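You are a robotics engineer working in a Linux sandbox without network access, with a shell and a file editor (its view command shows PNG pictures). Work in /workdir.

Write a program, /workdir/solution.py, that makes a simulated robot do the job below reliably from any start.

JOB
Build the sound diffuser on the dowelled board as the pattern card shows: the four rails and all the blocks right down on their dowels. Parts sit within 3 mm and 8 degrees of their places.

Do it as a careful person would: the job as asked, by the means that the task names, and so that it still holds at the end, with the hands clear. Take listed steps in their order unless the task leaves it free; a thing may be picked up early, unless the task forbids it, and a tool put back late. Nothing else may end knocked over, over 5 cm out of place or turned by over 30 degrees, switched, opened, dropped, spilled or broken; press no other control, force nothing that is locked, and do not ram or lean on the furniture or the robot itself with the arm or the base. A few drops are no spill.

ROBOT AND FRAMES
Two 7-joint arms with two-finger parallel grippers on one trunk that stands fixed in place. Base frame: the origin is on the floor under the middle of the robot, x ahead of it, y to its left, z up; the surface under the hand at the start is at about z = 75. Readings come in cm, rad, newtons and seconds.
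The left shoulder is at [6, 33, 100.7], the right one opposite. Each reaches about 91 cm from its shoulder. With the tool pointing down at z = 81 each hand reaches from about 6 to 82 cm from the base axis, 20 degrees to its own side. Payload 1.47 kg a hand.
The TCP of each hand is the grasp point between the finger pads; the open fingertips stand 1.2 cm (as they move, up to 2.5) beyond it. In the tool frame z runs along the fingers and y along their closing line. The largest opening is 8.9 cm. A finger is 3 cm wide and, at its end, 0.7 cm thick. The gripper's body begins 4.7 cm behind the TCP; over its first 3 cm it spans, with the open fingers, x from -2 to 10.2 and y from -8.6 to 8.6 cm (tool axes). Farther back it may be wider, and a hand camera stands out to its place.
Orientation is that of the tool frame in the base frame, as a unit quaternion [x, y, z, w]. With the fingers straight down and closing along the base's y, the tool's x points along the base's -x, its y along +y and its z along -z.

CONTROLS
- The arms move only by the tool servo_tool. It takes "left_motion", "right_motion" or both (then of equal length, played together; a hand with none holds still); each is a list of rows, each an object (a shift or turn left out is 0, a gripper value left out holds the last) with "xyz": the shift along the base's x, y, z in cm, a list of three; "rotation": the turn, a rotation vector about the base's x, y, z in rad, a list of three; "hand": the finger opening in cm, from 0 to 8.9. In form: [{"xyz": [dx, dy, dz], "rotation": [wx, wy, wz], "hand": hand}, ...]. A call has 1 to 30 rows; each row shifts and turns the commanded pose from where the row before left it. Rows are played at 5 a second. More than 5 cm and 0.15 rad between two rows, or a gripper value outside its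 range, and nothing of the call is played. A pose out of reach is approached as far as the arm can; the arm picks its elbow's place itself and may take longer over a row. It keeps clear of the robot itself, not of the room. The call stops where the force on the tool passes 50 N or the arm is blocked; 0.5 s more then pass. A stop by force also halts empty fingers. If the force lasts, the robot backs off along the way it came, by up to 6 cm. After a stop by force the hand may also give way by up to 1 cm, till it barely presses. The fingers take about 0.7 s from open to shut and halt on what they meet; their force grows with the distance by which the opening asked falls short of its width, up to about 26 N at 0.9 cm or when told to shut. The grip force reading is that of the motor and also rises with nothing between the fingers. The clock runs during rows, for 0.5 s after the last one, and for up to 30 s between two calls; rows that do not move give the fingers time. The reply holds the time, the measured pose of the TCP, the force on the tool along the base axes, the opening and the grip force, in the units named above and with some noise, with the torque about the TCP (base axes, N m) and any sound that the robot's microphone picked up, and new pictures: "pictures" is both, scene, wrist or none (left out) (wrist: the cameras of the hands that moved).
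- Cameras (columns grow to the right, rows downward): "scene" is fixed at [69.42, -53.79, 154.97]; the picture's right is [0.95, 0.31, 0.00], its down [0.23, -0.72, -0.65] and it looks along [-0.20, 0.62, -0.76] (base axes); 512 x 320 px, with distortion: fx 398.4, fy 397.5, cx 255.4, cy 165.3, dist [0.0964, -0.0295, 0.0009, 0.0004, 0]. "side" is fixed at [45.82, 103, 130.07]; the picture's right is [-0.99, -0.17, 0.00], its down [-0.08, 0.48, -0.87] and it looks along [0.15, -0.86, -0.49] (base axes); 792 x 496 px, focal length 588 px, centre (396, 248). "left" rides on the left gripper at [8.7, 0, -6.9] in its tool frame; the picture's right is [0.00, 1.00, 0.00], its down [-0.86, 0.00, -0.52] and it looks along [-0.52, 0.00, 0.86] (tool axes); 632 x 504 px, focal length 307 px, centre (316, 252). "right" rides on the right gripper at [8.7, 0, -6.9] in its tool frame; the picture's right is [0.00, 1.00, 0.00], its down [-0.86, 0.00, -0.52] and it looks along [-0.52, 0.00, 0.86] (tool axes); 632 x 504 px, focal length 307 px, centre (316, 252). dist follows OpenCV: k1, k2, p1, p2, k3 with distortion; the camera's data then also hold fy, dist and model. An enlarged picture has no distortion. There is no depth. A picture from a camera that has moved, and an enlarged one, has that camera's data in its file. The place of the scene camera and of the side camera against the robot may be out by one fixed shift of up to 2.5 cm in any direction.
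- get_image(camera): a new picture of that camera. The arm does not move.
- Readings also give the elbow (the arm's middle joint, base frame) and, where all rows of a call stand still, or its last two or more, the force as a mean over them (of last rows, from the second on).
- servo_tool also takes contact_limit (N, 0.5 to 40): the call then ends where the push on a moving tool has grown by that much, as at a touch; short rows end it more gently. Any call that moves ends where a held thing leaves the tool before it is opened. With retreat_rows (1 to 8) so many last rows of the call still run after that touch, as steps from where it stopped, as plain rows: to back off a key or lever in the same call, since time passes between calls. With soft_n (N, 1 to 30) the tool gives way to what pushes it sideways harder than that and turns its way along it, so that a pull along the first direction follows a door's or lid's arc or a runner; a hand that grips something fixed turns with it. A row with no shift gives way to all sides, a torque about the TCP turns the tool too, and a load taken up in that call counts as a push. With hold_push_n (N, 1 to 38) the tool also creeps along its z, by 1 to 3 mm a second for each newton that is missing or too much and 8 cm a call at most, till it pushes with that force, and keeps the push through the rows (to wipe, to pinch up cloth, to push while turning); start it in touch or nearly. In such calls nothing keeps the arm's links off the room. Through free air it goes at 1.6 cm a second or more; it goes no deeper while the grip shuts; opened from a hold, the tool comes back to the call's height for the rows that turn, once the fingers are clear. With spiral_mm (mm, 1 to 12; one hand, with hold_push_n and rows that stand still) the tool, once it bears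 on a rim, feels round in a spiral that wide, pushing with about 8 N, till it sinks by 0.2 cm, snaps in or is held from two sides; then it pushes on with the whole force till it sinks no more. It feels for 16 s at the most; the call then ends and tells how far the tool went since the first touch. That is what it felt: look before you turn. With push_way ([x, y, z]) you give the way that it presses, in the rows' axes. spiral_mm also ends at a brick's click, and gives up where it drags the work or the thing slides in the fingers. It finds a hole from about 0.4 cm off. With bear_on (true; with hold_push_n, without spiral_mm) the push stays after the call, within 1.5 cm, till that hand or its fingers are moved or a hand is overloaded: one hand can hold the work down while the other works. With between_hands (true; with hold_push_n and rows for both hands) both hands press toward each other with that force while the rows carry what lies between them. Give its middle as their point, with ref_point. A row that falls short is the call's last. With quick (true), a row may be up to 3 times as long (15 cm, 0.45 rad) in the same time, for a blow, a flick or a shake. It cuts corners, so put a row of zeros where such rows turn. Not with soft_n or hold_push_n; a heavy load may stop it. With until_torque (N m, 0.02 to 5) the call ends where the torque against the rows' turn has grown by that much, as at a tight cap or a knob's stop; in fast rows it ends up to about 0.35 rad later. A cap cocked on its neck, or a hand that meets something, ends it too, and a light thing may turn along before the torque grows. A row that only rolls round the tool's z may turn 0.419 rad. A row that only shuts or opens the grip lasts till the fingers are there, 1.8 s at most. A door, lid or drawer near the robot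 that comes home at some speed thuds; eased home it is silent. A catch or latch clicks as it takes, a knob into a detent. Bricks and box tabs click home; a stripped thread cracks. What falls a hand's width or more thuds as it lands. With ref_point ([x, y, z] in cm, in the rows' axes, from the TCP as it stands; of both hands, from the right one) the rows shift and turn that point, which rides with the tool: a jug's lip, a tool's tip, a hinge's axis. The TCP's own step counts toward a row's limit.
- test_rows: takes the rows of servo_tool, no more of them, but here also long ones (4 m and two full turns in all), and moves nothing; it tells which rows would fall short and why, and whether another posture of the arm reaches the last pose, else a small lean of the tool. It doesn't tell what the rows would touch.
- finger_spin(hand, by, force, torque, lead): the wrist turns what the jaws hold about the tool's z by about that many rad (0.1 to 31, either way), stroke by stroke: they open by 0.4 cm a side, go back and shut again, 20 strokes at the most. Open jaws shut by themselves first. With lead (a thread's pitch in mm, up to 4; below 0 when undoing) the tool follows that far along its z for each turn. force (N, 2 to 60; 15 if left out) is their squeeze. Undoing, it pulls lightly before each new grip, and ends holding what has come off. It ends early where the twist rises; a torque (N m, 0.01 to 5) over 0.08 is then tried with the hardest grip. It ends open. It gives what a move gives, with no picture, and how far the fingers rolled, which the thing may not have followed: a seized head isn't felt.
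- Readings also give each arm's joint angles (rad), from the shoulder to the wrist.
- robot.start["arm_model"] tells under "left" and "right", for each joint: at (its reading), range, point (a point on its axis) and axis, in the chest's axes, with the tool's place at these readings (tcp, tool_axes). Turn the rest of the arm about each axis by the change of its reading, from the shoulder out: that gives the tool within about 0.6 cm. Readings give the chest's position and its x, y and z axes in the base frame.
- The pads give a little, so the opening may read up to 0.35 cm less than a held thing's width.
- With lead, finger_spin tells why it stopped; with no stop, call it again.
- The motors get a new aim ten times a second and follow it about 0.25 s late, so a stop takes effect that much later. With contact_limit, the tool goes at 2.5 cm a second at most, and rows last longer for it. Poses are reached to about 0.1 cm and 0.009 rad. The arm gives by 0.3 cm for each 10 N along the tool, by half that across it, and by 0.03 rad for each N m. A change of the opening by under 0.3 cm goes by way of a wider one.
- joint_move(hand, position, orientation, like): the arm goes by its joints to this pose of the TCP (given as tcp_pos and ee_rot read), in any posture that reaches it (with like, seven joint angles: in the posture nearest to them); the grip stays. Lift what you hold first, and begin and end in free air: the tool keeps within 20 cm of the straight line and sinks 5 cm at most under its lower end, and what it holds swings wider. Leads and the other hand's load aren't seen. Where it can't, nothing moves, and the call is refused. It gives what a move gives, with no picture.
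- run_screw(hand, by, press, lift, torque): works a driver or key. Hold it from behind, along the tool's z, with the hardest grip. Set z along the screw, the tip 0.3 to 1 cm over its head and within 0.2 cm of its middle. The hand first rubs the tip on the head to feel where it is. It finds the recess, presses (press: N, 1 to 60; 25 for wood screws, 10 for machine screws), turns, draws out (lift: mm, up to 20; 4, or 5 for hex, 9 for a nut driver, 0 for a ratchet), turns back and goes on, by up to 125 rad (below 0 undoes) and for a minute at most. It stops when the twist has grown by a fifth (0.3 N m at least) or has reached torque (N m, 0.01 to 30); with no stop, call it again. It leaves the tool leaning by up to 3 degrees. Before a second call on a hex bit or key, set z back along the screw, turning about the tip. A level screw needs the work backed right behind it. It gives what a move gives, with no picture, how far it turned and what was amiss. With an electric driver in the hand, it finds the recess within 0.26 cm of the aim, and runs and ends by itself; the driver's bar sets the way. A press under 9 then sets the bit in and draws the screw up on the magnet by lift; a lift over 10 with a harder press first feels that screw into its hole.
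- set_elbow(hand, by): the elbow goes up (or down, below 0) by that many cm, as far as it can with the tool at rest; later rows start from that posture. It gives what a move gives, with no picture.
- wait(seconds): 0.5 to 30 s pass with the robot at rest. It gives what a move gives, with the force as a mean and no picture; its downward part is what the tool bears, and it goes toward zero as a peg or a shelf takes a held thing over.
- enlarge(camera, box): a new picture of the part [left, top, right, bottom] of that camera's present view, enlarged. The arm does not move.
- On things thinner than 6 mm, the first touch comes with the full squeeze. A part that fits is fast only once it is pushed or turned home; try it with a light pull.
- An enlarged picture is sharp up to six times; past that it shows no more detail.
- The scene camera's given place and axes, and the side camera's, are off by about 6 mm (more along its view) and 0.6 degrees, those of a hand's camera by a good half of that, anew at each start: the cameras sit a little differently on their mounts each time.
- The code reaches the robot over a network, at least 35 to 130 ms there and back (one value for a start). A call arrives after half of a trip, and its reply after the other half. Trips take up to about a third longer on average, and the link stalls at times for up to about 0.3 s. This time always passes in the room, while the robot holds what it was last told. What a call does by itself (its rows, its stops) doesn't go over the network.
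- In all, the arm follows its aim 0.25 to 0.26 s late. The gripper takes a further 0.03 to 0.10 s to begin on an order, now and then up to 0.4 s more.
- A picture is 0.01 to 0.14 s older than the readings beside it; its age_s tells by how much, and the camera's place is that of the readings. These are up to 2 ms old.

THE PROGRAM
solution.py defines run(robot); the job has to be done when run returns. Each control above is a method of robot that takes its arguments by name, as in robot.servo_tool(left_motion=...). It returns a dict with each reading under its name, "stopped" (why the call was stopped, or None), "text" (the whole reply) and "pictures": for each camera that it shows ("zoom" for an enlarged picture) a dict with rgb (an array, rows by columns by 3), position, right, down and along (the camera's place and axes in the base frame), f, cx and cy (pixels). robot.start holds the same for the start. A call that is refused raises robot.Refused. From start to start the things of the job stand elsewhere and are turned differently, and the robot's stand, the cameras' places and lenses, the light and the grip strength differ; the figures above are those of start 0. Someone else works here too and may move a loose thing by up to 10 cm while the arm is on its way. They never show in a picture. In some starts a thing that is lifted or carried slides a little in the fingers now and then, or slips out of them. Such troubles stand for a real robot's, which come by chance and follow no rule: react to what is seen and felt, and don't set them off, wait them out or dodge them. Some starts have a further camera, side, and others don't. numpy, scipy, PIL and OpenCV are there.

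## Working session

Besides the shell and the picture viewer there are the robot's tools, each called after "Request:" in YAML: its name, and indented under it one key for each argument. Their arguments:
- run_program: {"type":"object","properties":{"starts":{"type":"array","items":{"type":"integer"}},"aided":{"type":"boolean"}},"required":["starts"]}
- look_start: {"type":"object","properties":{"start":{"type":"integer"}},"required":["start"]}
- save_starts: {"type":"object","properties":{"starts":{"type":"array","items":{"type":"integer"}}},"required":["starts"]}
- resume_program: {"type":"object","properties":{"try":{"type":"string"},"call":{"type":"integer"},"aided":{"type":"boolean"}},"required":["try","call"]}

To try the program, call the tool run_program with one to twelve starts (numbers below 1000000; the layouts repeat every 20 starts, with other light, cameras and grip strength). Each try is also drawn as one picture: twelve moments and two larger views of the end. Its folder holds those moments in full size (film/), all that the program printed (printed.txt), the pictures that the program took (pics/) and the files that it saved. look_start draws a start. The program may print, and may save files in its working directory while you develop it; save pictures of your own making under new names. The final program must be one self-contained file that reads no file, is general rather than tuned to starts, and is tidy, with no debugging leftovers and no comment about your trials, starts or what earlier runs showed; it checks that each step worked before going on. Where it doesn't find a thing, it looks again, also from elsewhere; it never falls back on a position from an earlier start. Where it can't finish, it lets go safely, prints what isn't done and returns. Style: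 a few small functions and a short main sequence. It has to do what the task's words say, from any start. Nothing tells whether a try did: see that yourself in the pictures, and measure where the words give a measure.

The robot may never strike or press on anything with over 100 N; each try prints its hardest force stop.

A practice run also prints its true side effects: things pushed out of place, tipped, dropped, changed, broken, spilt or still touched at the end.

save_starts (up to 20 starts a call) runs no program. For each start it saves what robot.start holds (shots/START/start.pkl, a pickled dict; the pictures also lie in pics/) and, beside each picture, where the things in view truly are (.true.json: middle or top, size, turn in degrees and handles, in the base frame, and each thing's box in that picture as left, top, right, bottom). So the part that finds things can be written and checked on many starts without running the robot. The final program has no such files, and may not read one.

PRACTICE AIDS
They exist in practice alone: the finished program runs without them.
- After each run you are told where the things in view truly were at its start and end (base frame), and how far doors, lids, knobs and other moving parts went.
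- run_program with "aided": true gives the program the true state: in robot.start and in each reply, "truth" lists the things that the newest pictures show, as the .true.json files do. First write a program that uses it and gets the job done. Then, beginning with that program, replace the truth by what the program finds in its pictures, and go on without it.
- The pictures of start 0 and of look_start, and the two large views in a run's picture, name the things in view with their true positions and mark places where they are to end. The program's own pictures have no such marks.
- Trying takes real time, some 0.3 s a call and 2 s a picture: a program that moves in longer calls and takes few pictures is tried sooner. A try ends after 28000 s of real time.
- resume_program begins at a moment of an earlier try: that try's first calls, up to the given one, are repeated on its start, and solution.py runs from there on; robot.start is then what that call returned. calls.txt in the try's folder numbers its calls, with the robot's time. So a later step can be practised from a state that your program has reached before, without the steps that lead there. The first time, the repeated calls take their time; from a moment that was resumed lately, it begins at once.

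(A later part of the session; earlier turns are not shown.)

View /workdir/pics/ends_039a.png

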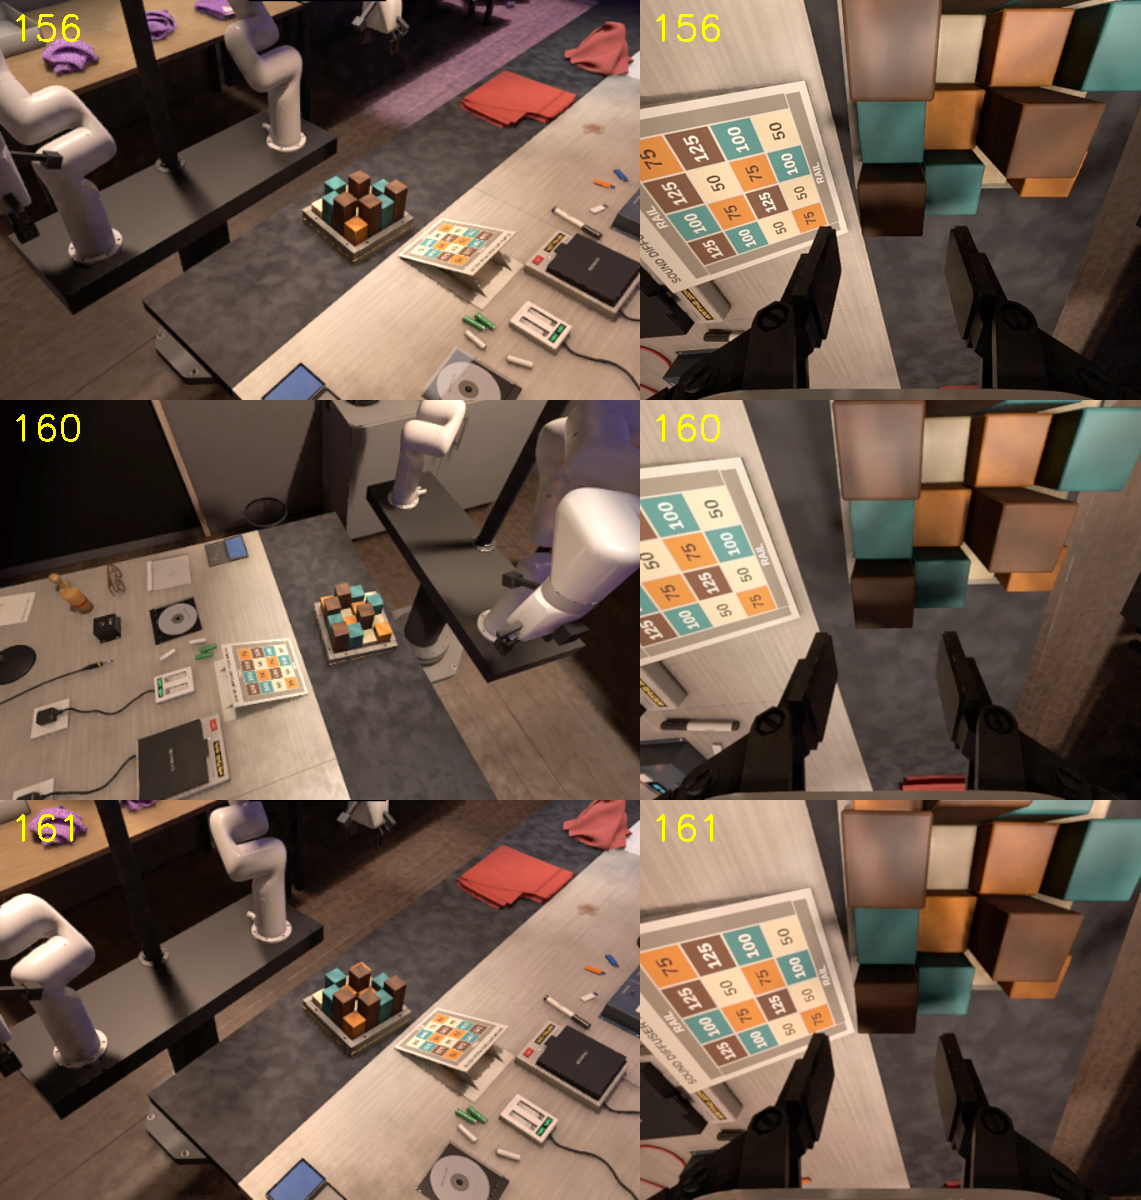

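View /workdir/pics/ends_039b.png

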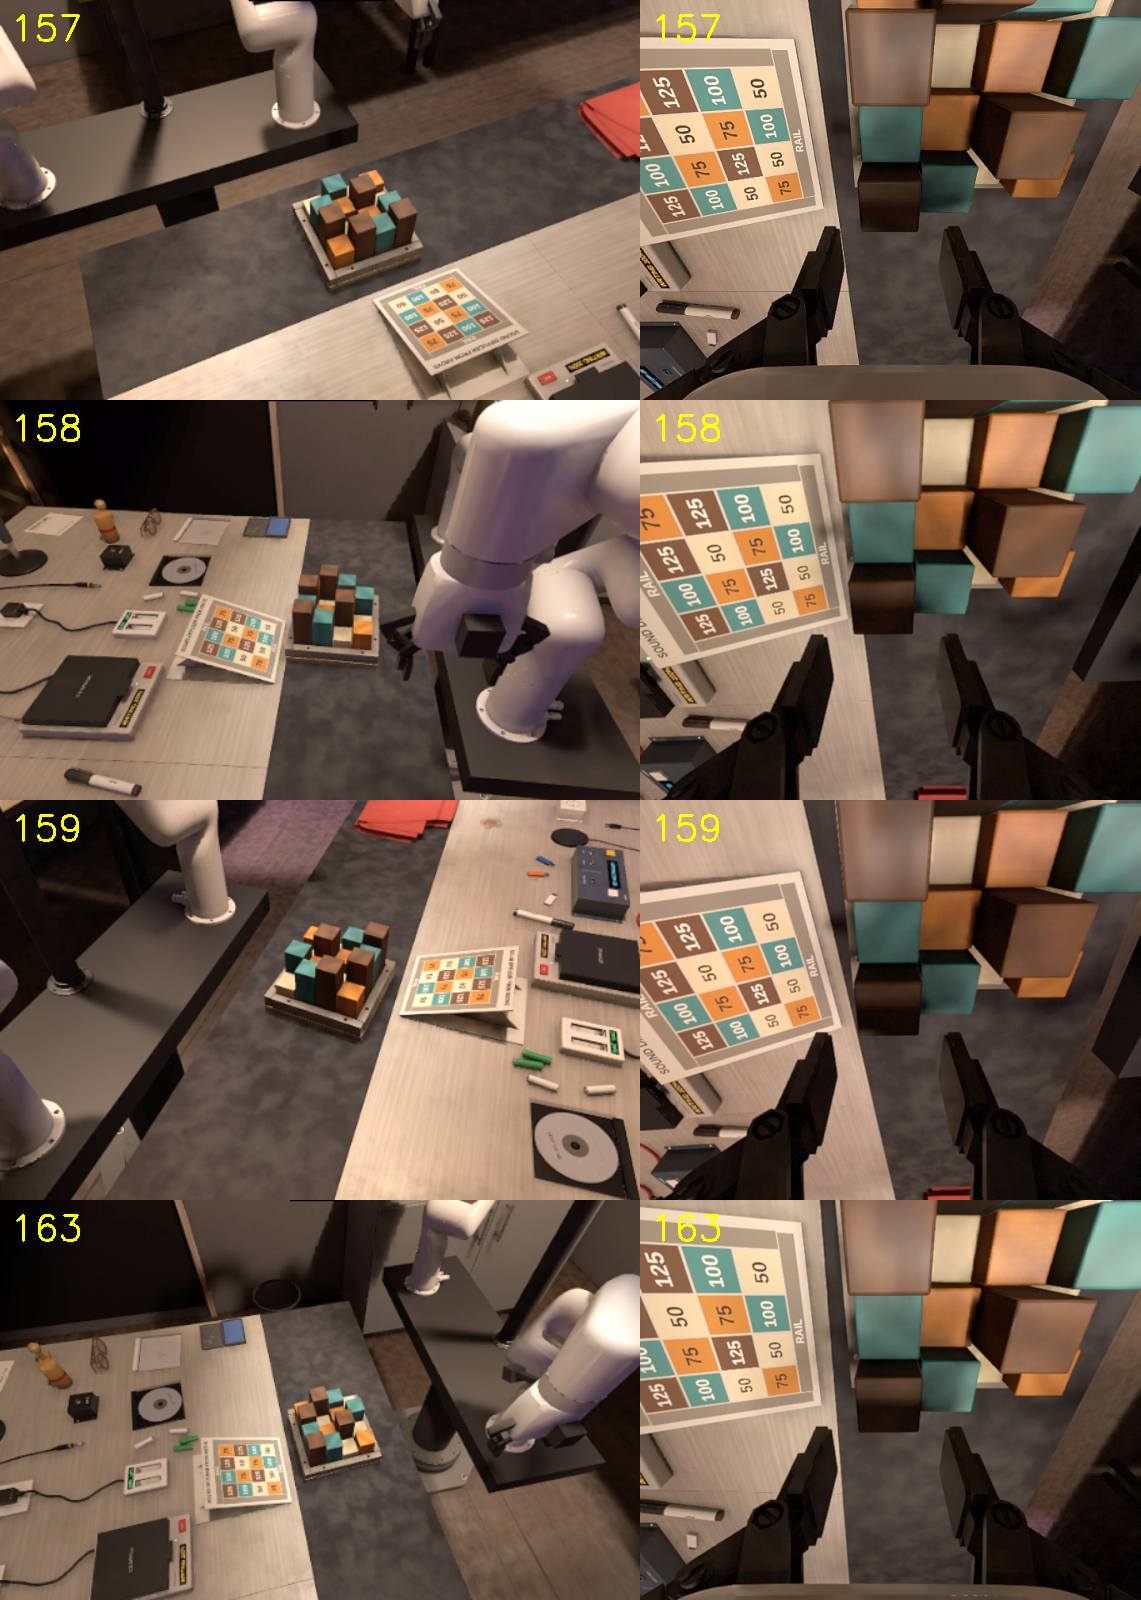

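View /workdir/pics/ends_039c.png

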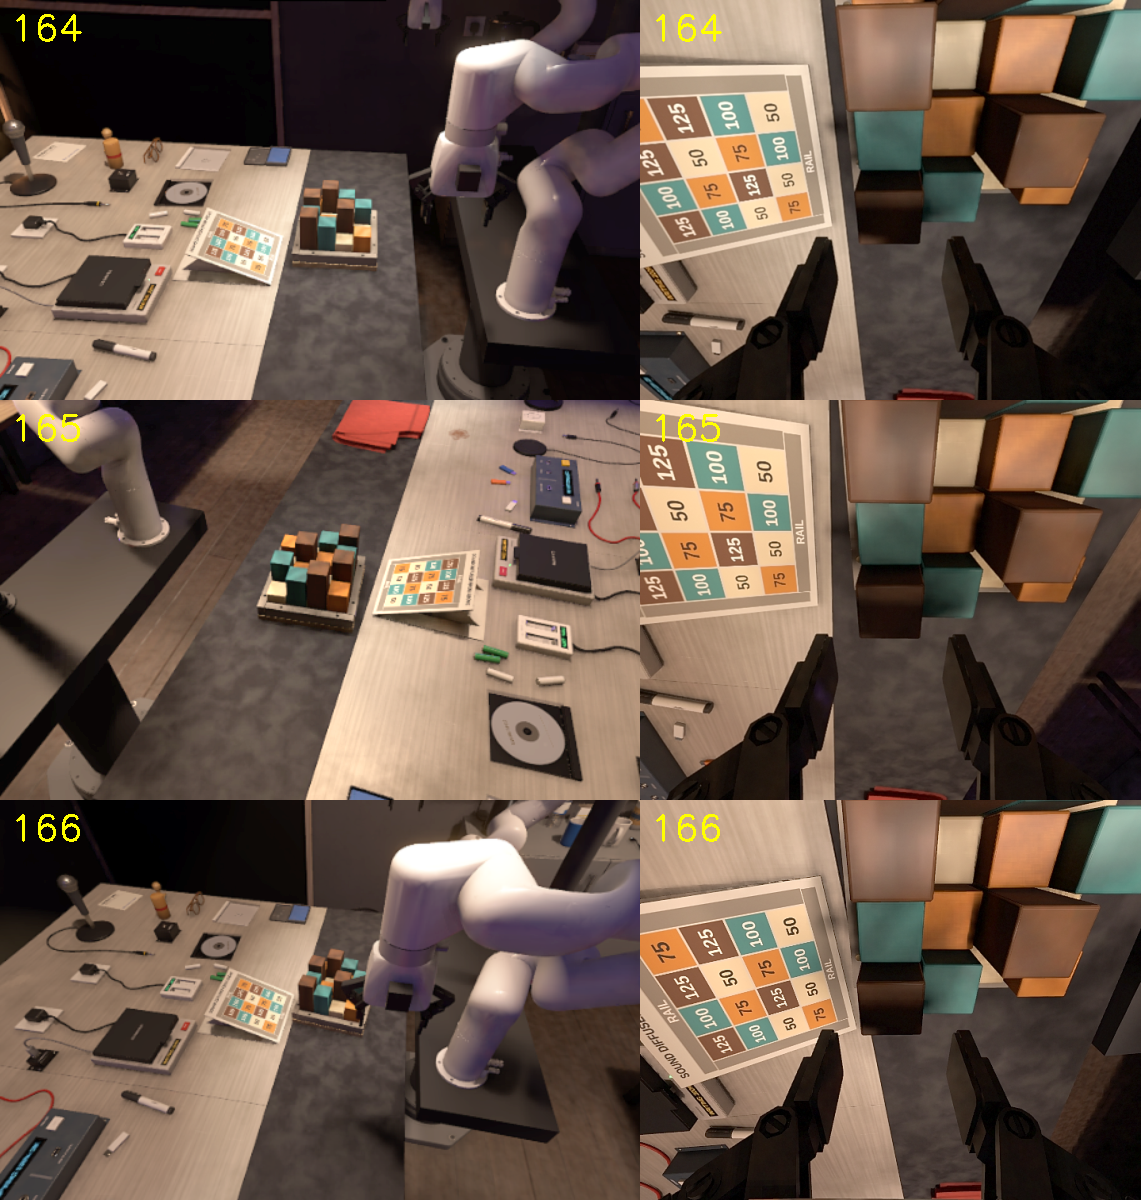

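```bash
cd /workdir && cmp solution.py final_038.py && echo identical && python3 -m py_compile solution.py && echo compiles && wc -l solution.py && grep -nE "open\(|truth|pickle|imwrite|np\.save|np\.load|imread" solution.py; ls -d */ | head -60
```

```text
identical
compiles
1553 solution.py
__pycache__/
dev/
pics/
runs/
shots/
src/
src_013/
src_017/
src_021/
src_022/
src_027/
src_030/
src_031/
src_038/
start0/
```

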